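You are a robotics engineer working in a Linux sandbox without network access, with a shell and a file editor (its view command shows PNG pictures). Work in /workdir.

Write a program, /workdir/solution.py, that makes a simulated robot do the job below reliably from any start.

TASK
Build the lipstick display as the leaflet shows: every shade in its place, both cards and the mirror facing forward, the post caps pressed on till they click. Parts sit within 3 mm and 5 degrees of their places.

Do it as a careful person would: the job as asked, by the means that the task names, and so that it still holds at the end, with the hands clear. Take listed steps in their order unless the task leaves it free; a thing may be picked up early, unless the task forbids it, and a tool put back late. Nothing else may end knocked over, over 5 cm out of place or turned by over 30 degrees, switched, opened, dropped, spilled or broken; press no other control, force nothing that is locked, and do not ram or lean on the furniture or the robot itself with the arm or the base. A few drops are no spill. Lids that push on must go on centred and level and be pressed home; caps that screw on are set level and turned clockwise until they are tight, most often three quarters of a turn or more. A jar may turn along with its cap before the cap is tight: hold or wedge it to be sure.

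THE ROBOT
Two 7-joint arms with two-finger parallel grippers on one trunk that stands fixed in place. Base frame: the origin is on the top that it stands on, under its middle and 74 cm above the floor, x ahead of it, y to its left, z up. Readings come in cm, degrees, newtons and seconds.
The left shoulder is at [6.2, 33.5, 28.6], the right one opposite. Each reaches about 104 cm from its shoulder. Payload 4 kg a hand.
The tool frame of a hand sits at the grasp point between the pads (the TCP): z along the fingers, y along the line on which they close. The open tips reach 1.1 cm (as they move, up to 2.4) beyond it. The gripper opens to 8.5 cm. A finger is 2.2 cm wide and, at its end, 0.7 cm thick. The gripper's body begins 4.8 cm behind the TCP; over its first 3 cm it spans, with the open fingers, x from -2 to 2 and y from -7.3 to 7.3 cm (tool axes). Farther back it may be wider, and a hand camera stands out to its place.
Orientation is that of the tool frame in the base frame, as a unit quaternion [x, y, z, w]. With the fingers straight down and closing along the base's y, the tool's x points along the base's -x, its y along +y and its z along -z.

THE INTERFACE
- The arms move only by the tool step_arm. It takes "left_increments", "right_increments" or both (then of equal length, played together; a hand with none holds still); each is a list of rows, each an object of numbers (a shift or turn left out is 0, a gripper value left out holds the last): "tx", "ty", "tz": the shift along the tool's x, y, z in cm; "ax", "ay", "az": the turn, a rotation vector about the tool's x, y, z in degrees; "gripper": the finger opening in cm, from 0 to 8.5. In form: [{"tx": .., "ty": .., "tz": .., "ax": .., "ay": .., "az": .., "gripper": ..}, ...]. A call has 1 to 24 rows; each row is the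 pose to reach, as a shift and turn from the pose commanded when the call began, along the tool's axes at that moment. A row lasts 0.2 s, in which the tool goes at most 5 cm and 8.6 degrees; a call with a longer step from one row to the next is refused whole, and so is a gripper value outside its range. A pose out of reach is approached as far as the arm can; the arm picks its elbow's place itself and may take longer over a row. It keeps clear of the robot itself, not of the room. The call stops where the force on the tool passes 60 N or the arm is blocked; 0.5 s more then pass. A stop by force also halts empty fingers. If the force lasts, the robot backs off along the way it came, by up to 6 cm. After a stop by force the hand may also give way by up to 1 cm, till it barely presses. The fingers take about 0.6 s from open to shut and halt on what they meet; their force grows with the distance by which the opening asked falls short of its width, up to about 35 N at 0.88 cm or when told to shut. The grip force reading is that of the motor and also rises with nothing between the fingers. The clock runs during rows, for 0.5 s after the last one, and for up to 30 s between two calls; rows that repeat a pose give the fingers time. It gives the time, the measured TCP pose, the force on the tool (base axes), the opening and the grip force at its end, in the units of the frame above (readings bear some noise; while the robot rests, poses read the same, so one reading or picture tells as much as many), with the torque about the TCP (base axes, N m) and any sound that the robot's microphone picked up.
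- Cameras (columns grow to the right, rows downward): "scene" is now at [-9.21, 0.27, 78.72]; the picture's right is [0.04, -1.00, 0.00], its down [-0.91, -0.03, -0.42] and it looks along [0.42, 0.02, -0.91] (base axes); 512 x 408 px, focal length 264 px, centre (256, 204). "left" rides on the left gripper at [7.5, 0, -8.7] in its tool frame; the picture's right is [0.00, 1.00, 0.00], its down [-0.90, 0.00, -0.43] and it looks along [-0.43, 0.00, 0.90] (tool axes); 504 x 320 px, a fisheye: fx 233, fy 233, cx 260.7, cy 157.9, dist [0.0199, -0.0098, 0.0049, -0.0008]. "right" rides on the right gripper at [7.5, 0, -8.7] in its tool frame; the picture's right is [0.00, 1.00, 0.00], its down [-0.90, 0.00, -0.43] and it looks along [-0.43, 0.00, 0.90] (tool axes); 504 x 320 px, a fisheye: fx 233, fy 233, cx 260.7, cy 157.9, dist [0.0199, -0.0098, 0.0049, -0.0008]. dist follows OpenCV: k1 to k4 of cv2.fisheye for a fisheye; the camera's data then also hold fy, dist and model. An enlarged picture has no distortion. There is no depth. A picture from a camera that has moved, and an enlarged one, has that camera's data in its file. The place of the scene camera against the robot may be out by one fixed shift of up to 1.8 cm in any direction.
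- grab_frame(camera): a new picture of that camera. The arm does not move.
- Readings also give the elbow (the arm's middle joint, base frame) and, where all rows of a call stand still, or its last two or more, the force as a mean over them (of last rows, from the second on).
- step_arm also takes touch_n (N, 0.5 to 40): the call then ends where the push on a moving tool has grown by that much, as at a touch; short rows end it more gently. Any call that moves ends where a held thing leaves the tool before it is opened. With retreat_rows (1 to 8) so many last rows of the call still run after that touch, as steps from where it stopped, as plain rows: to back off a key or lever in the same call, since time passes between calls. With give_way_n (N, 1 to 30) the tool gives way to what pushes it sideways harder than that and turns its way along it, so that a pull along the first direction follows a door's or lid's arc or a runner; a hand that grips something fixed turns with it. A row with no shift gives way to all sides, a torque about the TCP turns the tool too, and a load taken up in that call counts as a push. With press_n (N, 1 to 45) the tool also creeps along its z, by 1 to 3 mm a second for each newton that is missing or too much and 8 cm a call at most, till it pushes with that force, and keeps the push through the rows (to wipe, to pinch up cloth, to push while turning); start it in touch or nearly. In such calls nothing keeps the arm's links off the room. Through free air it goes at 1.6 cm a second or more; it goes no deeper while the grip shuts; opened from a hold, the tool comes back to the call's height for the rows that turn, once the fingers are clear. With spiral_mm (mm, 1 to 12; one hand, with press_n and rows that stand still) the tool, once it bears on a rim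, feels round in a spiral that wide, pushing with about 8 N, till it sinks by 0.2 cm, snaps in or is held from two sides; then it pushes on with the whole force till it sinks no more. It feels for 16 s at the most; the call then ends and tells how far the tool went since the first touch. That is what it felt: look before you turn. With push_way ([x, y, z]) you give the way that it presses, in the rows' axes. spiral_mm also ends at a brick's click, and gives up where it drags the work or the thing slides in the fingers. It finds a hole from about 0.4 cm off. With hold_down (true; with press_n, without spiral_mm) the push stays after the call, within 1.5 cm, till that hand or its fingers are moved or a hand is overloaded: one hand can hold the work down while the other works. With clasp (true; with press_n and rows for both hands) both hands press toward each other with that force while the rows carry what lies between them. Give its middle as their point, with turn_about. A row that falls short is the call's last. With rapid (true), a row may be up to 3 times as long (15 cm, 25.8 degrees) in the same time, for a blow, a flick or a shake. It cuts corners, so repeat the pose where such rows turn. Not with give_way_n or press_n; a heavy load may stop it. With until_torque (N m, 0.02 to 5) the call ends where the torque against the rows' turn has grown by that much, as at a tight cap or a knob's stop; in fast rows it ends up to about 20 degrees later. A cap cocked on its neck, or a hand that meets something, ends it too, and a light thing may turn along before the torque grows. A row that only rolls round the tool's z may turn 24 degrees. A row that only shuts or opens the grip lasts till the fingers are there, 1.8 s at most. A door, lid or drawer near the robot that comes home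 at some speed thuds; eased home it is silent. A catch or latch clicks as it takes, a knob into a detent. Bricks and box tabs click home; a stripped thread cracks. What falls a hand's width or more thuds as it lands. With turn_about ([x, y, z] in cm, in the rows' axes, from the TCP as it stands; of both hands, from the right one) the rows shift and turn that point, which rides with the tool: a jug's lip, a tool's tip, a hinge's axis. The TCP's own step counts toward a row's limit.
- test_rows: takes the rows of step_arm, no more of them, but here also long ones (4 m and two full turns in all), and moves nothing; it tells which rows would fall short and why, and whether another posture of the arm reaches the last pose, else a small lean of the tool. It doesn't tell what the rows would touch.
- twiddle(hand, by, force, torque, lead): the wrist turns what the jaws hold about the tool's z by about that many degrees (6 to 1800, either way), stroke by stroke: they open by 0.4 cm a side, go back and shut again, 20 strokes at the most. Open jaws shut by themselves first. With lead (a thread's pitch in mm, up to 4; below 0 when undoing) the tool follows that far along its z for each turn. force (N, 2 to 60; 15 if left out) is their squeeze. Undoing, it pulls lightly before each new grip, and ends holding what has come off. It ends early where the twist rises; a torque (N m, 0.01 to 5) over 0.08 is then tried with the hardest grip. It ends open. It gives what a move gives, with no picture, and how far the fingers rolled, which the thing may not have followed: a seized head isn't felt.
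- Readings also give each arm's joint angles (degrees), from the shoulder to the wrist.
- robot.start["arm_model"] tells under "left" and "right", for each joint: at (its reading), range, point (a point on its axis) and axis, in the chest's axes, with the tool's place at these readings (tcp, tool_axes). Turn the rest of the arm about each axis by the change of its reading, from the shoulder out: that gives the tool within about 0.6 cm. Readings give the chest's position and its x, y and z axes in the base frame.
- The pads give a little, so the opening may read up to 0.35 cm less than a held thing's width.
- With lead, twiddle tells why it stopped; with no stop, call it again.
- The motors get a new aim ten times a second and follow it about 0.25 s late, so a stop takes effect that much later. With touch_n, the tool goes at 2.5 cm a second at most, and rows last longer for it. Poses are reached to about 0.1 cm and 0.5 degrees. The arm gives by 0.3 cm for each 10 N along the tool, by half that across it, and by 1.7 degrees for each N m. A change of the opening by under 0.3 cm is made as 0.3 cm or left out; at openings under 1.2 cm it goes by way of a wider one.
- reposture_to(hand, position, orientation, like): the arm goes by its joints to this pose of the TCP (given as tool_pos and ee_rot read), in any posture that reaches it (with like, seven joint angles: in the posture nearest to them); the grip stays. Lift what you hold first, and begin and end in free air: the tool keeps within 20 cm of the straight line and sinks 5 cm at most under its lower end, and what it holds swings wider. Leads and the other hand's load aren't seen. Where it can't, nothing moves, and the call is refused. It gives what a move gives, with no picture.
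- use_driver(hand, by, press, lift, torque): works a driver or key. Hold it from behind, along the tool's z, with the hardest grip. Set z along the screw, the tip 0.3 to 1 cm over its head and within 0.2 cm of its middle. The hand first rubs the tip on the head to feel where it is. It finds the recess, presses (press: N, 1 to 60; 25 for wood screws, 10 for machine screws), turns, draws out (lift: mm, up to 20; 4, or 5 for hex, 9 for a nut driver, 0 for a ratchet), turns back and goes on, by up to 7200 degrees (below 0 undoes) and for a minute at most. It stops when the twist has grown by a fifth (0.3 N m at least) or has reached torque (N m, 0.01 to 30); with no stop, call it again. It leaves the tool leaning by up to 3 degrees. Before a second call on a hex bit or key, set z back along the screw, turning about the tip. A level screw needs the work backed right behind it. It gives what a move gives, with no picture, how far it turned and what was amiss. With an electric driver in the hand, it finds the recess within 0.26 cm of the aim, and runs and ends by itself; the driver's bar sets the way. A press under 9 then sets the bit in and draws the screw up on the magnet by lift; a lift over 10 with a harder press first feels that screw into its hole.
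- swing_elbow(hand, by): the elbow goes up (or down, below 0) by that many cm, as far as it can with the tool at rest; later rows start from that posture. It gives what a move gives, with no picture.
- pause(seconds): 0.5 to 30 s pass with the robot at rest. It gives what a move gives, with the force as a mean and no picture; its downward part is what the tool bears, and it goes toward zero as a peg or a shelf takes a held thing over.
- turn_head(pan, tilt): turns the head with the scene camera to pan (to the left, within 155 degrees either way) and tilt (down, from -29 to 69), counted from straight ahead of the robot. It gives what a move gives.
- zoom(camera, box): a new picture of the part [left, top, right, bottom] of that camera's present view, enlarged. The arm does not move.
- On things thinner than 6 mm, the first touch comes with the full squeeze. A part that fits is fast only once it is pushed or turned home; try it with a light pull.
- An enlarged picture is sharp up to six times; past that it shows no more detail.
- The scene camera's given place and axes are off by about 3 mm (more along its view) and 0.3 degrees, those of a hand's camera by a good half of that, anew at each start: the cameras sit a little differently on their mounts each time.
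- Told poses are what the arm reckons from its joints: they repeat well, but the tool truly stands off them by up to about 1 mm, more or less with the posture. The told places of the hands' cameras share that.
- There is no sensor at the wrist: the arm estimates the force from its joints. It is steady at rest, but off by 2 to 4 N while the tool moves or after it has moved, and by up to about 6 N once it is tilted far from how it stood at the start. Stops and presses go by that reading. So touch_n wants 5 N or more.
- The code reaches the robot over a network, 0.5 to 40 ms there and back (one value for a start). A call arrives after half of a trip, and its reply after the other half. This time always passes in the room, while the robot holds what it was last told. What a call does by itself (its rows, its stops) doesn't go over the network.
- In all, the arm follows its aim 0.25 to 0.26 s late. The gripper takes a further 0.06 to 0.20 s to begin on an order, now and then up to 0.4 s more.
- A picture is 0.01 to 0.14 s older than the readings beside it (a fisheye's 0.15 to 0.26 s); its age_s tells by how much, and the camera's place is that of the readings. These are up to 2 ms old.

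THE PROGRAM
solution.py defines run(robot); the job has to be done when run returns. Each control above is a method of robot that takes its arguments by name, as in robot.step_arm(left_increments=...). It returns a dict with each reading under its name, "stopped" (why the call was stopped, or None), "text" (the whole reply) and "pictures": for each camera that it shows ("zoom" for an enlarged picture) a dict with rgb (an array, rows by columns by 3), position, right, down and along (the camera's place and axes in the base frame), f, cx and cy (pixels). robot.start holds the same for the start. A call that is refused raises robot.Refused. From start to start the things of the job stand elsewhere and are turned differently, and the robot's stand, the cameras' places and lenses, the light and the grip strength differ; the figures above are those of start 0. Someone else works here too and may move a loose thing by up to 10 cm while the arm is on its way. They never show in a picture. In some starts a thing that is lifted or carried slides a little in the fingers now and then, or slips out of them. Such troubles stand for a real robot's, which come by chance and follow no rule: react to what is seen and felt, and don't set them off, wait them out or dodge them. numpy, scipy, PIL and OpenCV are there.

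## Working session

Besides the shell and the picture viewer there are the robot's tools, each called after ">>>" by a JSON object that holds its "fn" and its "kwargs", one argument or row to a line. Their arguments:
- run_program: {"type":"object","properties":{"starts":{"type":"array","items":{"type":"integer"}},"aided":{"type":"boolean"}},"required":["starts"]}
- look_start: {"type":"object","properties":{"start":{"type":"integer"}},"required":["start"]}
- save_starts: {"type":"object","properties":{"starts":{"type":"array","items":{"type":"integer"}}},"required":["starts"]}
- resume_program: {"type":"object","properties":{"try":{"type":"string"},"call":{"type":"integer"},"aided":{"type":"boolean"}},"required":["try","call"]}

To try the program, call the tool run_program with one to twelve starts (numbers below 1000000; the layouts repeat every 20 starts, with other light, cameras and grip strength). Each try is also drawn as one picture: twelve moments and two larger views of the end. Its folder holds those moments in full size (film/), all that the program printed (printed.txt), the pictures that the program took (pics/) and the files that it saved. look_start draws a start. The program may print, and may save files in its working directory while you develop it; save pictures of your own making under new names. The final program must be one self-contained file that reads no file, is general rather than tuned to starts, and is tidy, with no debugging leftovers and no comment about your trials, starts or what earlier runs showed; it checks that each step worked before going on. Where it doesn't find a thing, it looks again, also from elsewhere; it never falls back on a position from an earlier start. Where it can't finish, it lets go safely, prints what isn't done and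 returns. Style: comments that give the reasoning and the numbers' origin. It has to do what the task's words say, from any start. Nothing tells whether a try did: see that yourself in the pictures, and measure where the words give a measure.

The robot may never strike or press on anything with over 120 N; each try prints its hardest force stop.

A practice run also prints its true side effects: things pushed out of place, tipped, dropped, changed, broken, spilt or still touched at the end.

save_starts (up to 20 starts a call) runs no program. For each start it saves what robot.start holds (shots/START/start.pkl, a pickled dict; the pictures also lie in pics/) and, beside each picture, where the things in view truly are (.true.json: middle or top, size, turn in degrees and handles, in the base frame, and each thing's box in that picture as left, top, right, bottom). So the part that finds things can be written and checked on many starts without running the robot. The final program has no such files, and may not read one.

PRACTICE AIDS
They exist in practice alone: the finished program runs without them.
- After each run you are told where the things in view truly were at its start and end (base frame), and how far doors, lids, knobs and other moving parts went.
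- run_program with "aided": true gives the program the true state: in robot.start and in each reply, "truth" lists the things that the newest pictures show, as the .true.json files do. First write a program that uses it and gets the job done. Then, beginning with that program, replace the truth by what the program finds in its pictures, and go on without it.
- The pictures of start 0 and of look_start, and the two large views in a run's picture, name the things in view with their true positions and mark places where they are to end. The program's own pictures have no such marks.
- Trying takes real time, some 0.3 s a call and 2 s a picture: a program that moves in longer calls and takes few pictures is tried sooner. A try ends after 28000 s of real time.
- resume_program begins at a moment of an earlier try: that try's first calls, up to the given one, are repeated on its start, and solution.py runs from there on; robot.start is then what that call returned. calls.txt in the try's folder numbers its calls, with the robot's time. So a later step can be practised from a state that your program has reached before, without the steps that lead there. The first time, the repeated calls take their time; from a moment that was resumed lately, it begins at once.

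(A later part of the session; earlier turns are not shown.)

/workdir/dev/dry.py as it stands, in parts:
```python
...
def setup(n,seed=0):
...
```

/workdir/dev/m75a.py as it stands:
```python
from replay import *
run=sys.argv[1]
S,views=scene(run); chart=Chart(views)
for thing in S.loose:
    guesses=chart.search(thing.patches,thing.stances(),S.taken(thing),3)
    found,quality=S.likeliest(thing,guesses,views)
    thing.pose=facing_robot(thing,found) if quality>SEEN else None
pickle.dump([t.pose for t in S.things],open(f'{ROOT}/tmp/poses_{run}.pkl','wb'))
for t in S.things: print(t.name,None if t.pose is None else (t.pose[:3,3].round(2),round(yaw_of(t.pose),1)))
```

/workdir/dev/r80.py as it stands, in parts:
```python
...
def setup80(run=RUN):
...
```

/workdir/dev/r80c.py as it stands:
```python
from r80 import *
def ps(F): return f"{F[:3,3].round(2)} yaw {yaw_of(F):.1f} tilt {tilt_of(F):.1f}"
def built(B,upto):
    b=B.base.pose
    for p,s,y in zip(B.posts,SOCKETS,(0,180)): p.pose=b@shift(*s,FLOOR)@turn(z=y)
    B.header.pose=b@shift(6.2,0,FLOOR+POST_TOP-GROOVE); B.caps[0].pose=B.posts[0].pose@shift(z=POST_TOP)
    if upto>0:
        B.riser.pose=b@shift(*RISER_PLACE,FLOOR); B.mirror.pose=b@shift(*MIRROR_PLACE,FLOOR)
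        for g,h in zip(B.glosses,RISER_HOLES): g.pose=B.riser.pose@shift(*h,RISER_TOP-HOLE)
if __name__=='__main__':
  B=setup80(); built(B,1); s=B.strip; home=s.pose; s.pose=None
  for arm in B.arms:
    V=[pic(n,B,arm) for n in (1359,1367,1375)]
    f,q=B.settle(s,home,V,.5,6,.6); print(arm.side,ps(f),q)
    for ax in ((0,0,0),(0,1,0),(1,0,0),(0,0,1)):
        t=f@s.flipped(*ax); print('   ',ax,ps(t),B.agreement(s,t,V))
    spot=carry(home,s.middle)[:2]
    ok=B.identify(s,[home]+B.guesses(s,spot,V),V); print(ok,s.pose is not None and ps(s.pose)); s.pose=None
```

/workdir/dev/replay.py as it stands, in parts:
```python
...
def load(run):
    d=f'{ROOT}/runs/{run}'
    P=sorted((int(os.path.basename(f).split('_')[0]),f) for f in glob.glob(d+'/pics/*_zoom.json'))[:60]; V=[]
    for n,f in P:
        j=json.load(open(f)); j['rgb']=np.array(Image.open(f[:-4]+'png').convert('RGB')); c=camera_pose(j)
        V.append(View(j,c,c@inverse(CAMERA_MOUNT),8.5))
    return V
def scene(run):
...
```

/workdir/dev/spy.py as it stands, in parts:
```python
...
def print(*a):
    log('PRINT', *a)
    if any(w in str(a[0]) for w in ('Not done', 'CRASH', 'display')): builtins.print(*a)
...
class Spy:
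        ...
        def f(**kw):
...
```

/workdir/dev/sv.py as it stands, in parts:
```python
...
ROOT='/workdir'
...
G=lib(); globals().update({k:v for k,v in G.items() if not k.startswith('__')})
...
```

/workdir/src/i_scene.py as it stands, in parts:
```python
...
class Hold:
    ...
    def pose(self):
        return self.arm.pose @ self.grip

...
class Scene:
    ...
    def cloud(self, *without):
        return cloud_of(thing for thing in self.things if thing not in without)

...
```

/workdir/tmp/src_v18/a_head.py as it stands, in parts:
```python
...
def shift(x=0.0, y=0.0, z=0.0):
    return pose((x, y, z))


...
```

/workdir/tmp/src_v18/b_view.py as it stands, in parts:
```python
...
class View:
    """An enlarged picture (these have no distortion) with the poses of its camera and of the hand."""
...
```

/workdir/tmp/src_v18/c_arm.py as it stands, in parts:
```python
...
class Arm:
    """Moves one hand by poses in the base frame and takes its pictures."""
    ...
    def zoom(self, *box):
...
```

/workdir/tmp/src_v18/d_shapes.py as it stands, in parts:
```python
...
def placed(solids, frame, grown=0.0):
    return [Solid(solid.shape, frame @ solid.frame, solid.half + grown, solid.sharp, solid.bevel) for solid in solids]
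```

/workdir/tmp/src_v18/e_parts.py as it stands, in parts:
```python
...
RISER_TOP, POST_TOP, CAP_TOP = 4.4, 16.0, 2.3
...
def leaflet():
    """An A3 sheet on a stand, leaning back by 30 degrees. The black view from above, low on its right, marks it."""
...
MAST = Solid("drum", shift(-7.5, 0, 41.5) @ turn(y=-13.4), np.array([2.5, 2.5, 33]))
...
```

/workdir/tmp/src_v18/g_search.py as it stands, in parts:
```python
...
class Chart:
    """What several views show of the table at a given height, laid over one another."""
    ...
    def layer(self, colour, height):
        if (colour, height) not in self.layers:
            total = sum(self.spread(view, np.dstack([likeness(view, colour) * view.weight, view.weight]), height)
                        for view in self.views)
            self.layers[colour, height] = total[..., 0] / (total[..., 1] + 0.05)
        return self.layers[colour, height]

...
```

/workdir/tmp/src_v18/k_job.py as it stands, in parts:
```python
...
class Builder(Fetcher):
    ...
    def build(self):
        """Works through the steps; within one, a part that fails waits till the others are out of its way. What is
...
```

>>> {"fn": "run_program", "kwargs": {
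  "starts": [80,85,86,87]
}}

```text
start 80: the program ran to its end; ended at 1345 s after 1184 calls; force stops 0; side effects: none; picture: runs/070_start80/film.png
truly, at the start (base frame, cm): grooved post middle [42.0, 40.0, 8.9], turned -90.0 degrees; grooved post middle [42.0, 34.0, 8.9], turned -90.0 degrees; header card middle [46.3, 31.5, 4.0], turned -90.0 degrees; shade strip middle [37.7, 31.5, 2.4], turned -90.0 degrees; round mirror middle [42.0, 24.5, 6.6], turned -90.0 degrees; gloss riser middle [26.3, 33.0, 2.2], turned -62.0 degrees; wand pot middle [20.1, 47.5, 3.4], turned -1.0 degrees; red tester lipstick middle [8.1, -17.9, 3.6], turned -90.0 degrees; orange tester lipstick middle [23.0, -48.4, 3.6], turned -11.0 degrees; pink tester lipstick middle [7.7, -13.1, 3.6], turned 119.0 degrees; purple tester lipstick middle [27.7, -35.3, 3.6], turned 53.0 degrees; beige tester lipstick middle [20.1, -11.9, 3.6], turned -122.0 degrees; brown tester lipstick middle [22.9, -41.2, 3.6], turned -136.0 degrees; pink tester gloss middle [36.9, -38.8, 3.9], turned -94.0 degrees; orange tester gloss middle [41.7, -37.3, 3.9], turned -79.0 degrees; red tester gloss middle [36.6, -23.8, 3.9], turned -63.0 degrees
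truly, at the end (base frame, cm): grooved post middle [39.2, 10.5, 9.2], turned -90.0 degrees; grooved post middle [39.2, -12.5, 9.2], turned 90.0 degrees; header card middle [39.1, -1.0, 13.1], turned -90.0 degrees; shade strip middle [25.7, -1.1, 2.7], turned -90.0 degrees; round mirror middle [33.0, -13.8, 6.9], turned -90.0 degrees; gloss riser middle [34.0, -1.0, 3.0], turned -90.0 degrees; wand pot middle [33.0, 11.8, 4.2], turned 73.0 degrees; red tester lipstick middle [28.9, 8.0, 4.4], turned 180.0 degrees; orange tester lipstick middle [28.8, 4.4, 4.4], turned -11.0 degrees; pink tester lipstick middle [28.8, 0.8, 4.4], turned 149.0 degrees; purple tester lipstick middle [28.8, -2.8, 4.4], turned 174.0 degrees; beige tester lipstick middle [28.8, -6.4, 4.4], turned -62.0 degrees; brown tester lipstick middle [28.9, -10.0, 4.4], turned 14.0 degrees; pink tester gloss middle [34.0, 5.0, 7.3], turned -90.0 degrees; orange tester gloss middle [34.0, 0.9, 7.3], turned -90.0 degrees; red tester gloss middle [34.0, -3.0, 7.3], turned -90.0 degrees
The display is built.

start 85: the program ran to its end; ended at 1264 s after 1091 calls; force stops 0; side effects: none; picture: runs/070_start85/film.png
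truly, at the start (base frame, cm): grooved post middle [42.0, 60.0, 8.9], turned -90.0 degrees; grooved post middle [42.0, 54.0, 8.9], turned -90.0 degrees; header card middle [46.3, 51.5, 4.0], turned -90.0 degrees; shade strip middle [37.7, 51.5, 2.4], turned -90.0 degrees; round mirror middle [42.0, 44.5, 6.6], turned -90.0 degrees; gloss riser middle [18.3, 67.0, 2.2], turned 136.0 degrees; wand pot middle [27.2, 44.0, 3.4], turned 89.0 degrees; red tester lipstick middle [46.7, 26.9, 3.6], turned 51.0 degrees; orange tester lipstick middle [19.3, 24.0, 3.6], turned -165.0 degrees; pink tester lipstick middle [21.8, -14.1, 3.6], turned 5.0 degrees; purple tester lipstick middle [21.1, -0.1, 3.6], turned 21.0 degrees; beige tester lipstick middle [19.2, -29.3, 3.6], turned 44.0 degrees; brown tester lipstick middle [15.9, 19.0, 3.6], turned 107.0 degrees; pink tester gloss middle [46.2, -4.5, 3.9], turned -71.0 degrees; orange tester gloss middle [28.8, -23.8, 3.9], turned -58.0 degrees; red tester gloss middle [36.4, -8.4, 3.9], turned -107.0 degrees
truly, at the end (base frame, cm): grooved post middle [39.2, 30.5, 9.2], turned -90.0 degrees; grooved post middle [39.2, 7.5, 9.2], turned 90.0 degrees; header card middle [39.2, 19.0, 13.1], turned -90.0 degrees; shade strip middle [25.8, 19.0, 2.7], turned -90.0 degrees; round mirror middle [33.0, 6.2, 6.9], turned -90.0 degrees; gloss riser middle [34.0, 18.9, 3.0], turned -90.0 degrees; wand pot middle [33.0, 31.9, 4.2], turned 164.0 degrees; red tester lipstick middle [28.8, 27.9, 4.4], turned 6.0 degrees; orange tester lipstick middle [28.8, 24.4, 4.4], turned 106.0 degrees; purple tester lipstick middle [28.8, 17.2, 4.4], turned -39.0 degrees; beige tester lipstick middle [28.9, 13.6, 4.4], turned 14.0 degrees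; brown tester lipstick middle [28.8, 10.1, 4.4], turned 153.0 degrees; pink tester gloss middle [34.0, 24.9, 7.3], turned -90.0 degrees; red tester gloss middle [34.0, 17.0, 7.3], turned -90.0 degrees; purple tester gloss middle [34.0, 12.9, 7.3], turned -90.0 degrees; post cap middle [39.2, 7.5, 17.9], turned 107.0 degrees
The display is built.

start 86: the program ran to its end; ended at 1327 s after 1158 calls; force stops 0; side effects: none; picture: runs/070_start86/film.png
truly, at the start (base frame, cm): grooved post middle [37.0, 40.0, 8.9], turned -90.0 degrees; grooved post middle [37.0, 34.0, 8.9], turned -90.0 degrees; header card middle [41.3, 31.5, 4.0], turned -90.0 degrees; shade strip middle [32.7, 31.5, 2.4], turned -90.0 degrees; round mirror middle [37.0, 24.5, 6.6], turned -90.0 degrees; gloss riser middle [16.9, 49.0, 2.2], turned -5.0 degrees; wand pot middle [10.1, 6.7, 3.4], turned 119.0 degrees; red tester lipstick middle [40.4, -7.8, 3.6], turned 140.0 degrees; orange tester lipstick middle [14.8, -4.2, 3.6], turned 10.0 degrees; pink tester lipstick middle [16.5, -32.5, 3.6], turned 102.0 degrees; purple tester lipstick middle [30.2, -44.8, 3.6], turned -60.0 degrees; beige tester lipstick middle [22.5, -44.8, 3.6], turned -169.0 degrees; brown tester lipstick middle [14.8, -15.1, 3.6], turned 57.0 degrees; pink tester gloss middle [27.3, -32.3, 3.9], turned -75.0 degrees; orange tester gloss middle [39.6, -36.8, 3.9], turned -104.0 degrees; red tester gloss middle [32.8, -26.1, 3.9], turned -122.0 degrees
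truly, at the end (base frame, cm): grooved post middle [34.2, 10.5, 9.2], turned -90.0 degrees; grooved post middle [34.2, -12.5, 9.2], turned 90.0 degrees; header card middle [34.2, -1.1, 13.1], turned -90.0 degrees; shade strip middle [20.7, -1.0, 2.7], turned -90.0 degrees; round mirror middle [28.0, -13.8, 6.9], turned -90.0 degrees; gloss riser middle [28.9, -0.9, 3.0], turned -90.0 degrees; wand pot middle [28.0, 11.8, 4.2], turned -30.0 degrees; red tester lipstick middle [23.8, 8.0, 4.4], turned 110.0 degrees; orange tester lipstick middle [23.8, 4.4, 4.4], turned 40.0 degrees; beige tester lipstick middle [23.8, -6.4, 4.4], turned -23.0 degrees; brown tester lipstick middle [23.8, -10.0, 4.4], turned 116.0 degrees; pink tester gloss middle [28.9, 5.1, 7.3], turned -90.0 degrees; orange tester gloss middle [28.9, 1.0, 7.3], turned -90.0 degrees; red tester gloss middle [29.0, -2.9, 7.3], turned -90.0 degrees; purple tester gloss middle [28.9, -6.9, 7.3], turned -90.0 degrees; post cap middle [34.2, -12.5, 17.9], turned -17.0 degrees
The display is built.

start 87: the program ran to its end; ended at 1484 s after 1214 calls; force stops 0; side effects: none; picture: runs/070_start87/film.png
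truly, at the start (base frame, cm): grooved post middle [37.0, 45.0, 8.9], turned -90.0 degrees; grooved post middle [37.0, 39.0, 8.9], turned -90.0 degrees; header card middle [41.3, 36.5, 4.0], turned -90.0 degrees; shade strip middle [32.7, 36.5, 2.4], turned -90.0 degrees; round mirror middle [37.0, 29.5, 6.6], turned -90.0 degrees; gloss riser middle [22.3, 38.7, 2.2], turned -86.0 degrees; wand pot middle [49.3, 28.5, 3.4], turned -174.0 degrees; red tester lipstick middle [12.7, -2.9, 3.6], turned -72.0 degrees; orange tester lipstick middle [20.1, -27.1, 3.6], turned 93.0 degrees; pink tester lipstick middle [23.7, -38.1, 3.6], turned -97.0 degrees; purple tester lipstick middle [20.0, -22.5, 3.6], turned 142.0 degrees; beige tester lipstick middle [29.8, -20.2, 3.6], turned -179.0 degrees; brown tester lipstick middle [18.6, -41.5, 3.6], turned 144.0 degrees; pink tester gloss middle [24.8, -31.6, 3.9], turned -91.0 degrees; orange tester gloss middle [30.2, -26.3, 3.9], turned -74.0 degrees; red tester gloss middle [37.8, -20.2, 3.9], turned -114.0 degrees
truly, at the end (base frame, cm): grooved post middle [34.2, 15.5, 9.2], turned -90.0 degrees; grooved post middle [34.2, -7.5, 9.2], turned 90.0 degrees; header card middle [34.2, 4.0, 13.1], turned -90.0 degrees; shade strip middle [20.7, 4.0, 2.7], turned -90.0 degrees; round mirror middle [28.0, -8.8, 6.9], turned -90.0 degrees; gloss riser middle [29.1, 4.0, 3.0], turned -90.0 degrees; wand pot middle [27.9, 16.9, 4.2], turned -53.0 degrees; orange tester lipstick middle [23.8, 9.4, 4.4], turned 153.0 degrees; purple tester lipstick middle [23.8, 2.2, 4.4], turned 157.0 degrees; beige tester lipstick middle [23.8, -1.4, 4.4], turned -89.0 degrees; brown tester lipstick middle [23.8, -4.9, 4.4], turned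 -66.0 degrees; pink tester gloss middle [29.0, 9.9, 7.3], turned -90.0 degrees; orange tester gloss middle [29.0, 5.9, 7.3], turned -90.0 degrees; red tester gloss middle [29.1, 2.0, 7.3], turned -90.0 degrees; purple tester gloss middle [29.0, -2.1, 7.3], turned -90.0 degrees; post cap middle [34.2, -7.5, 17.9], turned -116.0 degrees
Trouble: the right arm finds no free way.
The display is built.
```

```bash
cd /workdir && cat dev/resume.py dev/mk.sh && cat dev/m75b.py | head -30 && (cd dev && python m75a.py 070_start87 > /dev/null && cat > c12.py <<'E'
from dry import *
import traceback
run=sys.argv[1]; n=int(run.split('start')[1])%20
b=setup(n,0)
for t,p in zip(b.things,pickle.load(open(f'{ROOT}/tmp/poses_{run}.pkl','rb'))): t.pose=p
for a in b.arms: a.obstacles=[MAST,*placed(b.leaflet.solids,b.leaflet.pose)]
G['print']=lambda t:print(t,[f.name for f in traceback.extract_tb(sys.exc_info()[2])][2:],len(b.done))
b.survey=lambda:None; b.build(); print(b.line)
E
python c12.py 070_start87)
```

```text
# resumes from a saved state: FROM = (run folder, call)
def survey(self):
    folder = f'/workdir/runs/{FROM[0]}'; s = pickle.load(open(f'{folder}/state{FROM[1]}.pkl', 'rb')); v = pickle.load(open(f'{folder}/views.pkl', 'rb'))
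    for t, p in zip(self.things, s['poses']): t.pose = p
    self.done = {self.things[i] for i in s['done']}
    for a, d in zip(self.arms, s['arms']):
        a.__dict__.update(d); a.obstacles = [MAST, *placed(self.leaflet.solids, self.leaflet.pose)]
        if a.side == s['working']: self.working = a
    def unpack(d):
        w = View.__new__(View); w.__dict__ = dict(d); w.likenesses = {}; return w
    self.first_views, self.bare, self.table = [unpack(d) for d in v['views']], v['bare'], v['table']
Scene.survey = survey
_init = Arm.__init__
def init(self, robot, side):
    import glob
    st = next(st for f in sorted(glob.glob('/workdir/runs/*_' + FROM[0].split('_')[1] + '/start.pkl')) for st in [pickle.load(open(f, 'rb'))] if 'arm_model' in st and 'scene' in st['pictures'])
    now = robot.start
    class R: start = {**st, **{k: v for k, v in now.items() if k != 'pictures'}}
    _init(self, R, side); self.robot = robot
Arm.__init__ = init
#!/bin/bash
cd /workdir; cat src/*.py dev/spy.py "$@" > solution.py; python3 -m py_compile solution.py && echo ok
from dry import *
class Stop(Exception): pass
def make(run,noise=0,seed=0):
    b=setup(15,0); b.survey=lambda:None; rng=np.random.default_rng(seed)
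    for t,p in zip(b.things,pickle.load(open(f'{ROOT}/tmp/poses_{run}.pkl','rb'))): t.pose=p
    if noise:
        b.base.pose=shift(*rng.normal(0,noise,2))@b.base.pose; b.rack.pose=shift(*rng.normal(0,noise,2))@b.rack.pose; b.fill_rack()
        b.leaflet.pose=shift(*rng.normal(0,3*noise,2))@b.leaflet.pose@turn(z=rng.choice((0,-2)))
    for a in b.arms: a.obstacles=[*([MAST] if "MAST" in G else []),*placed(b.leaflet.solids,b.leaflet.pose)]
    def attempt(thing,action,old=b.attempt):
        if thing is b.mirror: raise Stop
        old(thing,action)
    b.attempt=attempt
    try: b.build()
    except Stop: pass
    return b
if __name__=='__main__':
  for seed in range(int(sys.argv[2])):
    b=make(sys.argv[1],0.05*bool(seed),seed)
    m=b.mirror; cloud=b.cloud(m); place=b.base.pose@shift(*MIRROR_PLACE,FLOOR); print('base',b.base.pose[:2,3],'leaflet',b.leaflet.pose[:2,3],yaw_of(b.leaflet.pose),'working',b.working.side)
    for arm in b.arms:
        for g in m.grasps:
            put=strain(arm,place@g.hand,1.4,cloud); pick=max(strain(arm,m.pose@g.hand,1.9,cloud),0)
            if put<np.inf and pick<np.inf:
                h=place@g.hand; solids=hand_solids(2.8)+placed(m.solids,inverse(g.hand))
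                w=[next(ways(arm,m.pose@g.hand,h,solids,cloud,r),None) is not None for r in (ROOMY,TIGHT)]
                print('  ',arm.side,'yaw',round(yaw_of(h)),'z',h[2,3].round(1),'lean',h[:2,2].round(2),'put',round(put,1),'pick',round(pick,1),'gap',round(clearance(hand_solids(1.4),h,cloud),2),'wrist',wrist_of(h).round(0), 'reach',norm(wrist_of(h)-arm.shoulder).round(1),'headroom',arm.headroom(h).round(1),w)
    b.barred={ROOMY:[],TIGHT:[]}; p=b.choose(m,[place]); print('  choose',p and (p.arm.side,round(p.cost,1)))
 l0:2 l0:2 l0:2 l30:4 r20:4 r10:12 l10:3 l0:4 r0:5 r10:4 r20:4 l0:3 l0:2 l0:1 r20:4 r20:4 l10:4 r10:3 r20:4
```

```bash
cd /workdir && awk '{ if ($4=="test_rows") {n++} else { if (n>2) print "test_rows x" n " before call " $1, $2; n=0 } }' runs/070_start87/calls.txt; awk '$4=="zoom"{ if ($2-last>25) print "gap", last, $2, $1; last=$2 }' runs/070_start87/calls.txt; python - <<'E'
import glob,re,json,numpy as np
ps=sorted((int(re.findall(r'/(\d+)_',p)[-1]),p) for p in glob.glob('/workdir/runs/070_start87/pics/*zoom.json'))
print(' '.join(f"{n}:{np.round(json.load(open(p))['position']).astype(int).tolist()}".replace(' ','') for n,p in ps if n>300))
E
```

```text
gap  26.3 17
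gap 186.3 221.7 215
gap 261.9 292.4 281
gap 514.9 557.1 485
gap 599.0 627.6 543
gap 708.3 743.3 627
gap 832.0 860.7 717
gap 993.2 1018.7 847
gap 1167.4 1195.0 995
gap 1287.5 1319.7 1086
gap 1354.8 1381.2 1134
303:[28,12,41] 314:[37,38,30] 319:[37,38,25] 323:[37,38,25] 333:[34,8,31] 336:[34,8,29] 337:[34,8,29] 343:[34,8,25] 348:[34,8,32] 358:[37,47,30] 363:[37,47,25] 367:[37,46,25] 378:[34,-15,31] 381:[34,-15,29] 382:[34,-15,29] 388:[34,-15,25] 393:[34,-15,32] 404:[41,46,21] 408:[41,46,15] 413:[41,46,15] 422:[34,14,34] 423:[34,14,34] 428:[33,14,31] 432:[34,14,32] 433:[34,14,32] 437:[34,14,30] 440:[34,14,24] 452:[25,14,32] 462:[7,55,16] 466:[7,55,10] 470:[7,55,7] 475:[7,55,7] 485:[34,4,28] 489:[34,4,25] 490:[34,4,25] 496:[34,4,24] 500:[34,4,31] 530:[25,30,18] 535:[25,30,12] 539:[25,30,9] 543:[25,30,9] 552:[34,3,30] 555:[34,3,27] 556:[34,3,27] 563:[34,3,25] 567:[34,3,32] 591:[23,30,19] 595:[23,30,15] 599:[23,30,12] 603:[23,30,12] 613:[13,1,16] 620:[13,1,19] 630:[11,18,21] 634:[11,18,16] 638:[11,17,14] 642:[11,18,14] 651:[26,11,18] 652:[26,11,18] 658:[26,12,24] 678:[30,-32,22] 682:[30,-32,18] 686:[30,-32,18] 696:[35,10,27] 699:[35,10,24] 700:[35,10,24] 707:[35,10,21] 711:[35,10,28] 720:[23,-28,21] 724:[23,-28,17] 728:[23,-28,17] 738:[21,6,25] 741:[21,6,23] 742:[21,6,23] 748:[21,6,20] 752:[21,6,27] 771:[31,-17,21] 775:[31,-17,17] 779:[31,-17,17] 788:[21,2,25] 791:[21,2,23] 792:[21,2,23] 798:[21,2,20] 802:[21,2,27] 812:[40,-23,22] 816:[40,-23,18] 820:[40,-23,18] 829:[35,-2,27] 832:[35,-2,24] 833:[35,-2,24] 839:[35,-2,21] 843:[35,-2,28] 852:[37,33,28] 857:[37,33,23] 861:[37,33,23] 871:[28,-5,29] 874:[28,-5,26] 875:[28,-5,26] 881:[28,-5,23] 885:[28,-5,30] 904:[33,27,21] 908:[33,27,17] 912:[33,27,14] 916:[33,27,14] 927:[21,-6,20] 928:[21,-6,20] 932:[20,-6,16] 936:[21,-6,17] 937:[21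,-6,17] 944:[21,-6,14] 955:[12,-5,28] 964:[57,29,21] 968:[57,29,14] 972:[57,29,14] 981:[24,23,20] 984:[24,23,18] 985:[24,23,18] 992:[24,23,15] 996:[24,24,22] 1006:[16,-9,21] 1010:[16,-9,16] 1014:[16,-9,16] 1022:[29,8,22] 1025:[29,8,20] 1026:[29,8,20] 1032:[29,8,17] 1036:[29,8,24] 1055:[25,-18,18] 1059:[25,-18,14] 1063:[25,-18,14] 1073:[18,19,20] 1076:[18,19,17] 1077:[18,19,17] 1083:[18,19,14] 1087:[18,19,21] 1097:[34,-41,18] 1101:[34,-41,14] 1105:[34,-41,14] 1115:[18,15,20] 1118:[18,15,17] 1119:[18,15,17] 1125:[18,15,14] 1129:[18,15,21] 1148:[22,-28,22] 1152:[22,-28,18] 1156:[22,-28,18] 1165:[27,-3,24] 1168:[27,-3,22] 1169:[27,-3,22] 1175:[27,-3,19] 1179:[27,-3,26] 1197:[38,-16,20] 1201:[38,-16,15] 1205:[38,-16,15] 1214:[19,7,22] 1217:[19,7,19] 1218:[19,7,19] 1224:[19,7,16] 1228:[19,7,23] 1237:[28,-47,18] 1241:[28,-47,14] 1245:[28,-47,14] 1256:[18,4,20] 1259:[18,4,17] 1260:[18,4,17] 1266:[18,4,15] 1270:[18,4,22]
```

```bash
cd /workdir && cat dev/spy.py dev/replay.py dev/inject.py dev/inject_card.py; ls -d runs/0[4-6]*; ls runs/061_start56 | head -20
```

```text
# ---- development logging (not part of the final program)
import sys, pickle, traceback, builtins, re, time
np.set_printoptions(precision=2, suppress=True, linewidth=200)
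LOG = open('log.txt', 'w'); STATE = dict(n=0, t=0, k=0); FITS = []
def log(*a):
    builtins.print(f"[{STATE['n']} {STATE['t']:.0f}s]", *a, file=LOG, flush=True)
def print(*a):
    log('PRINT', *a)
    if any(w in str(a[0]) for w in ('Not done', 'CRASH', 'display')): builtins.print(*a)
def ps(F): return f"{F[:3,3]} yaw {yaw_of(F):.1f} tilt {tilt_of(F):.1f}"
class Spy:
    def __init__(s, r): s._r = r
    def __getattr__(s, k):
        a = getattr(s._r, k)
        if k in ('start', 'Refused'): return a
        def f(**kw):
            r = a(**kw); STATE['n'] += 1; STATE['t'] = r.get('time', STATE['t'])
            side = kw.get('hand') or ('left' if 'left_increments' in kw else 'right')
            extra = [l for l in r['text'].split('\n') if not re.match(r'(time|left_|right_|chest|head pan|left joints allow|right joints allow|stops so far)', l) and l.strip()]
            if k == 'step_arm':
                rows = kw[side + '_increments']; opts = {o: v for o, v in kw.items() if 'incr' not in o and o != 'push_way'}
                if opts or r['stopped'] or len(rows) == 1 and rows[0].get('gripper') == 0 or extra:
                    log(' step', side[0], len(rows), opts, 'pos', np.array(r[side + '_tool_pos']), 'F', np.array(r[side + '_ft_force']).round(1), np.array(r[side + '_ft_torque']), 'w', r[side + '_grip_width'], r[side + '_gripper_force'], '|', ' / '.join(extra).replace('the force on the tool changed by as much as was asked', 'TOUCH').split('; the commanded pose')[0][:300], 'HEARD' * ('heard' in r['text']))
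            elif k == 'test_rows':
                if 'every row' not in r['text']: log(' test', r['text'][:300])
            elif k in ('reposture_to',) or r.get('stopped') or k != 'zoom' and 'sound' in r['text'].lower(): log(' ', k, ' / '.join(extra)[:200], np.round(STATE.get(side, 0)), '->', np.round(r.get(side + '_joint angles', 0)), 'moved', np.array(r.get(side + '_tool_pos', 0)) - kw.get('position', 0))
            for s_ in ('left', 'right'): STATE[s_] = r.get(s_ + '_joint angles', STATE.get(s_))
            if r.get('truth'): STATE['truth'] = r['truth']
            return r
        return f
_fit = fit
def true_gap(th, F):
    if th is None or not STATE.get('truth'): return ''
    words = th.name.split(); mid = carry(F, (th.corners.min(0) + th.corners.max(0)) / 2)
    c = [o for o in STATE['truth'] if all(w in o['name'].split() for w in words)]
    if not c: return ''
    o = min(c, key=lambda o: norm(np.array(o['centre']) - mid))
    return f"TRUE gap {np.array(o['centre']) - mid} tilt {o.get('tilt')} yaw {o.get('yaw')}"
def pack(v):
    return {k: (v.rgb.astype('uint8') if k == 'rgb' else getattr(v, k)) for k in ('rgb', 'focal', 'middle', 'camera', 'hand', 'opening')}
PACKS = {}
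def fit(solids, frame, views, reach, screens=(), **kw):
    F, q = _fit(solids, frame, views, reach, screens, **kw)
    f = sys._getframe(1)
    if f.f_code.co_name == '<genexpr>': f = f.f_back
    who = f.f_code.co_name; L = f.f_locals
    th = L.get('thing') or getattr(L.get('hold'), 'thing', None)
    d = inverse(L['pads'] if who == 'regard' else frame) @ F
    if who != 'calibrate' and not (who == 'settle' and any(n in [x.name for x in traceback.extract_stack()] for n in ('guesses', 'identify', 'check_neighbours'))):
        T = F @ L['sits'] if who == 'regard' else F @ inverse(frame) @ L['guess'] if who == 'settle' else None
        who = f.f_back.f_code.co_name if who == 'settle' else who + '/' + f.f_back.f_back.f_code.co_name if who == 'regard' else who
        gap = true_gap(th, T) if T is not None else ''
        if not (who.startswith('regard') and reach[2] > 1):
            log(f' fit#{len(FITS)}', who, getattr(th, 'name', ''), 'd', d[:3, 3], turn_of(d), 'q', round(q, 2), gap)
        for v in views[:3]:
            if not hasattr(v, 'packed'): v.packed = pack(v)
        FITS.append(dict(who=who, name=getattr(th, 'name', ''), solids=[(s.shape, s.frame, s.half, s.sharp, s.bevel) for s in solids], frame=frame, result=F, reach=reach, q=q, T=T, gap=gap,
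                         screens=[(s.shape, s.frame, s.half, s.sharp, s.bevel) for s in screens], views=[v.packed for v in views[:3]]))
    return F, q
_regard = Handler.regard
def regard(self):
    h = self.hold; before = h.pose; ok = _regard(self); d = inverse(level(before) @ turn(z=yaw_of(h.arm.pose))) @ h.pose @ inverse(before) @ level(before) @ turn(z=yaw_of(h.arm.pose))
    log(' REGARD', h.thing.name, 'foot moved', d[:3, 3], turn_of(d), true_gap(h.thing, h.pose)); return ok
Handler.regard = regard
_plan_move = plan_move
def plan_move(arms, thing, *a, **kw):
    p = _plan_move(arms, thing, *a, **kw)
    if sys._getframe(1).f_code.co_name != 'choose' or not p: return p
    if p: log('PLAN', thing.name, ps(thing.pose), '->', p.arm.side, 'pick yaw', round(yaw_of(thing.pose @ p.spin @ p.grasp.hand)), 'to', p.place[:3, 3].round(), round(tilt_of(p.place)), 'put yaw', round(yaw_of(p.place @ p.grasp.hand)), 'lean', round(180 - tilt_of(p.grasp.hand)), 'cost', round(p.cost, 1))
    else: log('PLAN', thing.name, ps(thing.pose), 'none')
    return p
_calibrate = Scene.calibrate
def calibrate(self, arm, *a):
    _calibrate(self, arm, *a); d = inverse(CAMERA_MOUNT) @ arm.mount
    log('CAL', arm.side, d[:3, 3], turn_of(d), 'offset', arm.offset, 'base', ps(self.base.pose))
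Scene.calibrate = calibrate
_run = run
def run(robot):
    t0 = time.process_time(); pickle.dump(robot.start, open('start.pkl', 'wb'))
    try: _run(Spy(robot))
    except Exception: print('CRASH', traceback.format_exc()[-1500:])
    import resource; log('cpu', round(time.process_time() - t0), 'MB', resource.getrusage(resource.RUSAGE_SELF).ru_maxrss // 1000)
    pickle.dump(FITS, open('fits.pkl', 'wb'))

_find = Finder.find
def find(self, thing):
    try: _find(self, thing)
    finally:
        log('FIND', thing.name, 'none' if thing.pose is None else ps(thing.pose) + ' ' + true_gap(thing, thing.pose),
            [(o['centre'], o['tilt']) for o in STATE.get('truth', []) if all(w in o['name'].split() for w in thing.name.split())])
Finder.find = find

_identify = Finder.identify; IDS = []
def identify(self, thing, frames, views):
    ok = _identify(self, thing, frames, views)
    log(f'IDENT#{len(IDS)}', thing.name, len(views), len(frames), ps(frames[0]) if len(frames) else '', '->', ok and ps(thing.pose) + ' ' + true_gap(thing, thing.pose))
    d = dict(name=thing.name, guess=frames[0] if len(frames) else None, spot=STATE.get('spot'), ok=ok, views=[pack(v) for v in views], things=[t.pose for t in self.things], index=self.things.index(thing), truth=STATE.get('truth'))
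    pickle.dump(d, open(f'id{len(IDS)}.pkl', 'wb')); IDS.append(0)
    return ok
Finder.identify = identify
_circle_round = Finder.circle_round
def circle_round(self, thing, spot):
    STATE['spot'] = spot; log('CIRCLE', thing.name, spot); return _circle_round(self, thing, spot)
Finder.circle_round = circle_round
_travel = Scene.travel
def travel(self, arm, goal, *a):
    _travel(self, arm, goal, *a); d = inverse(goal) @ arm.pose
    if norm(d[:3, 3]) > 0.3 or norm(turn_of(d)) > 1: log(' TRAVEL off', d[:3, 3], turn_of(d))
Scene.travel = travel

_attempt = Builder.attempt
def attempt(self, thing, action):
    if not os.path.exists('views.pkl'): pickle.dump(dict(views=[pack(v) for v in self.first_views], bare=self.bare, table=self.table), open('views.pkl', 'wb'))
    pickle.dump(dict(poses=[t.pose for t in self.things], done=[self.things.index(t) for t in self.done], working=self.working and self.working.side,
                     arms=[dict(mount=a.mount, offset=a.offset, bias=a.bias, aim=a.aim, clicks=a.clicks) for a in self.arms]), open(f"state{STATE['n']}.pkl", 'wb'))
    log('ATTEMPT', thing.name); _attempt(self, thing, action)
import os
Builder.attempt = attempt
# redo the survey of a pure run from its pictures
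from sv import *
def load(run):
    d=f'{ROOT}/runs/{run}'
    P=sorted((int(os.path.basename(f).split('_')[0]),f) for f in glob.glob(d+'/pics/*_zoom.json'))[:60]; V=[]
    for n,f in P:
        j=json.load(open(f)); j['rgb']=np.array(Image.open(f[:-4]+'png').convert('RGB')); c=camera_pose(j)
        V.append(View(j,c,c@inverse(CAMERA_MOUNT),8.5))
    return V
def scene(run):
    V=load(run); st=pickle.load(open(ROOT+'/shots/0/start.pkl','rb'))
    class R: start=st
    S=Scene(R); views={S.arms[0]:V[:14],S.arms[1]:V[14:28]}
    chart=Chart(V[:28])
    for thing,reach in ((S.base,6),(S.rack,6),(S.leaflet,30)):
        score,thing.pose=chart.search(thing.patches,[turn(z=y) for y in range(-reach,reach+1,2)])[0]
    S.fill_rack()
    rest=V[28:]; cal=list(itertools.takewhile(lambda v:norm(v.hand[:2,3]-S.base.pose[:2,3])<4 and abs(v.hand[2,3]-26)<6.5,rest))
    ys=[wrap(yaw_of(v.hand)-yaw_of(S.base.pose)+1)%360 for v in cal]
    k=next(i for i in range(1,len(cal)) if ys[i]<ys[i-1]-5) if len(cal)!=16 else 8
    for arm,mine in zip(S.arms[::-1],(cal[:k],cal[k:])):
        it=iter(mine); n=[0]
        arm.look=lambda pts:next(it); S.engage=lambda a:None; S.travel=lambda *a:None
        def can(*a): n[0]+=1; return n[0]<=len(mine)
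        S.can_go=can; G['strain']=lambda *a:0; G['clearance']=lambda *a:9
        S.calibrate(arm,views[arm],arm is S.arms[-1])
    views=V[:28]
    S.rack.pose,_=fit(S.rack.solids[:1],S.rack.pose,views,(0.8,0.8,0,0,0,3)); S.fill_rack()
    return S,views
if __name__=='__main__':
    for run in sys.argv[1:]:
        S,views=scene(run); chart=Chart(views); print(run,'base',S.base.pose[:3,3],'rack',S.rack.pose[:3,3])
        for thing in S.loose:
            guesses=chart.search(thing.patches,thing.stances(),S.taken(thing),3)
            found,quality=S.likeliest(thing,guesses,views)
            print(f'  {thing.name:16}',found[:2,3] if found is not None else None,round(quality,2),[(round(s,2),tuple(g[:2,3].round(1).tolist()),round(S.settle(thing,g,nearest(views,g),.6,6)[1],2)) for s,g in guesses])
            thing.pose=facing_robot(thing,found) if quality>SEEN else None


# drops on purpose, to practise the recovery
DROPPED = set(); RNG = np.random.default_rng(SEED)
_move = Scene.move
def move(self, arm, way, **options):
    h = self.hold
    if h and len(way) > 3 and sys._getframe(1).f_code.co_name == 'travel' and h.thing not in DROPPED and any(w in h.thing.name for w in WHICH):
        DROPPED.add(h.thing); k = max(int(len(way) * RNG.uniform(*SHARE)), 1)
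        if k > 1: arm.follow(way[:k - 1], step=1.0)
        start = arm.pose; rows = arm.rows([between(start, way[k - 1], s / 4) for s in range(1, 9)], start)
        for r in rows[3:]: r['gripper'] = h.width + 0.8
        arm.note(arm.call('step_arm', **{arm.side + '_increments': rows})); arm.aim = arm.pose; arm.squeeze(0)
        log('NOTE dropped', h.thing.name, ps(h.pose)); self.check_hold()
    _move(self, arm, way, **options)
Scene.move = move

# lets a card fall from a given offset to its slot, once
DROPPED = set(); _travel2 = Scene.travel
def travel(self, arm, goal, *a):
    h = self.hold
    if h and h.thing.name in DROPS and h.thing not in DROPPED:
        DROPPED.add(h.thing); dx, dy, z, v = DROPS[h.thing.name]
        arm.follow([shift(z=z - h.pose[2, 3]) @ arm.pose]); arm.follow([shift(dx, dy + 3 * v) @ h.hand_at(level(h.pose) @ turn(y=LEAN) @ inverse(level(h.pose)) @ h.pose)], step=1.0)
        start = arm.pose; rows = arm.rows([shift(y=-v * s) @ start for s in range(1, 9)], start)
        for r in rows[2:]: r['gripper'] = 1.25
        arm.note(arm.call('step_arm', **{arm.side + '_increments': rows})); arm.aim = arm.pose; arm.follow([arm.pose @ shift(z=-5)]); arm.rest(1); arm.squeeze(0)
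        log('NOTE dropped', h.thing.name, ps(h.pose)); self.check_hold()
    _travel2(self, arm, goal, *a)
Scene.travel = travel
runs/040_start46
runs/041_start46
runs/042_start46
runs/043_start47
runs/044_start45
runs/045_start46
runs/046_start46
runs/047_start46
runs/048_start46
runs/049_start46
runs/050_start46
runs/051_start46
runs/052_start46
runs/053_start46
runs/054_start46
runs/055_start46
runs/056_start48
runs/056_start49
runs/056_start50
runs/056_start51
runs/057_start46
runs/058_start46
runs/059_start46
runs/060_start52
runs/060_start53
runs/060_start54
runs/060_start55
runs/061_start56
runs/061_start57
runs/061_start58
runs/061_start59
runs/062_start60
runs/062_start61
runs/062_start62
runs/062_start77
runs/063_start63
runs/063_start64
runs/063_start65
runs/063_start66
runs/064_start67
runs/064_start68
runs/064_start69
runs/064_start70
runs/065_start7
runs/066_start71
runs/066_start72
runs/066_start73
runs/066_start74
runs/067_start75
runs/067_start76
runs/067_start78
runs/067_start79
runs/068_start80
runs/068_start81
runs/068_start84
runs/068_start95
runs/069_start73
runs/069_start80
runs/069_start82
runs/069_start83
calls.txt
film
film.png
pics
printed.txt
solution.py
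```

>>> {"fn": "save_starts", "kwargs": {
  "starts": [80]
}}

```text
shots/80: start.pkl, pics/000_scene.true.json, pics/000_right.true.json, pics/000_left.true.json
```

```bash
cd /workdir/dev && cat only.py from.py cfg.py 2>/dev/null | head -30; cat > c13.py <<'E'
from r80c import *
run='069_start80'
keep=G['strain'],G['clearance']; S,views=scene(run); G['strain'],G['clearance']=keep
B=setup80(run); chart=Chart(views); feet=B.cloud()
table=cv2.convexHull(feet[feet[:,2]<1,:2].astype(np.float32)); bare=chart.layer('bare',0)
built(B,1); B.caps[1].pose=B.posts[1].pose@shift(z=POST_TOP)
pack=lambda v:{k:(v.rgb.astype('uint8') if k=='rgb' else getattr(v,k)) for k in ('rgb','focal','middle','camera','hand','opening')}
done=[*B.posts,B.header,*B.caps,B.riser,*B.glosses,B.mirror]
pickle.dump(dict(poses=[t.pose for t in B.things],done=[B.things.index(t) for t in done],arms=[dict(mount=a.mount,offset=a.offset) for a in B.arms],views=[pack(v) for v in views],bare=bare,table=table),open(f'{ROOT}/tmp/state80.pkl','wb'))
E
python c13.py && cat > res80.py <<'E'

SEED, WHICH, SHARE = 3, ('pot', 'orange lip', 'pink lip', 'beige lip'), (0.2, 0.8)
def survey(self):
    s = pickle.load(open('/workdir/tmp/state80.pkl', 'rb'))
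    for t, p in zip(self.things, s['poses']): t.pose = p
    self.done = {self.things[i] for i in s['done']}
    for a, d in zip(self.arms, s['arms']):
        a.__dict__.update(d); a.obstacles = [MAST, *placed(self.leaflet.solids, self.leaflet.pose)]; a.aim = a.pose
    self.working = self.arms[0]
    def unpack(d):
        w = View.__new__(View); w.__dict__ = dict(d); w.likenesses = {}; return w
    self.first_views, self.bare, self.table = [unpack(d) for d in s['views']], s['bare'], s['table']
    self.strip.pose, self.strip.haunts = None, (self.strip.pose,)
Scene.survey = survey
_init = Arm.__init__
def init(self, robot, side):
    st = pickle.load(open('/workdir/shots/80/start.pkl', 'rb')); now = robot.start
    class R: start = {**st, **{k: v for k, v in now.items() if k != 'pictures'}}
    _init(self, R, side); self.robot = robot
Arm.__init__ = init
E
cd .. && bash dev/mk.sh dev/res80.py dev/inject.py
```

```text
_steps = Builder.steps
def steps(self):
    for parts, supports in _steps(self):
        yield {t: a for t, a in parts.items() if any(w in t.name for w in ONLY)}, supports
Builder.steps = steps
FROM=('035_start46',355)
ONLY=('header',); DROPS={'header card':(-4.0,2,2.6,0.0)}; ROUNDS=3; LEAN=25
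FROM=('035_start46',571); ONLY=('pink gloss','red lip'); ROUNDS=4
SEED=3; WHICH=('pink gloss','red lip'); SHARE=(0.1,0.2)
ok
```

>>> {"fn": "resume_program", "kwargs": {
  "try": "069_start80",
  "call": 888,
  "aided": true
}}

```text
start 80: the program ran to its end; ended at 2862 s after 1624 calls; force stops 0; side effects: none; picture: runs/072_start80/film.png
truly, at the start (base frame, cm): grooved post middle [42.0, 40.0, 8.9], turned -90.0 degrees; grooved post middle [42.0, 34.0, 8.9], turned -90.0 degrees; header card middle [46.3, 31.5, 4.0], turned -90.0 degrees; shade strip middle [37.7, 31.5, 2.4], turned -90.0 degrees; round mirror middle [42.0, 24.5, 6.6], turned -90.0 degrees; gloss riser middle [26.3, 33.0, 2.2], turned -62.0 degrees; wand pot middle [20.1, 47.5, 3.4], turned -1.0 degrees; red tester lipstick middle [8.1, -17.9, 3.6], turned -90.0 degrees; orange tester lipstick middle [23.0, -48.4, 3.6], turned -11.0 degrees; pink tester lipstick middle [7.7, -13.1, 3.6], turned 119.0 degrees; purple tester lipstick middle [27.7, -35.3, 3.6], turned 53.0 degrees; beige tester lipstick middle [20.1, -11.9, 3.6], turned -122.0 degrees; brown tester lipstick middle [22.9, -41.2, 3.6], turned -136.0 degrees; pink tester gloss middle [36.9, -38.8, 3.9], turned -94.0 degrees; orange tester gloss middle [41.7, -37.3, 3.9], turned -79.0 degrees; red tester gloss middle [36.6, -23.8, 3.9], turned -63.0 degrees
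truly, at the end (base frame, cm): grooved post middle [39.2, 10.5, 9.2], turned -90.0 degrees; grooved post middle [39.2, -12.5, 9.2], turned 90.0 degrees; header card middle [39.2, -1.1, 13.1], turned -90.0 degrees; shade strip middle [25.8, -1.0, 2.7], turned -90.0 degrees; round mirror middle [33.0, -13.8, 6.9], turned -90.0 degrees; gloss riser middle [34.1, -1.0, 3.0], turned -90.0 degrees; wand pot middle [32.9, 11.8, 4.2], turned 32.0 degrees; red tester lipstick middle [28.9, 7.9, 4.4], turned -180.0 degrees; orange tester lipstick middle [28.8, 4.4, 4.4], turned 117.0 degrees; pink tester lipstick middle [28.9, 0.8, 4.4], turned 176.0 degrees; purple tester lipstick middle [28.8, -2.8, 4.4], turned -155.0 degrees; beige tester lipstick middle [28.8, -6.5, 4.4], turned 95.0 degrees; brown tester lipstick middle [28.9, -10.0, 4.4], turned 44.0 degrees; pink tester gloss middle [34.1, 5.1, 7.3], turned -90.0 degrees; orange tester gloss middle [34.1, 1.0, 7.3], turned -89.0 degrees; red tester gloss middle [34.0, -3.0, 7.3], turned -90.0 degrees
The display is built.
```

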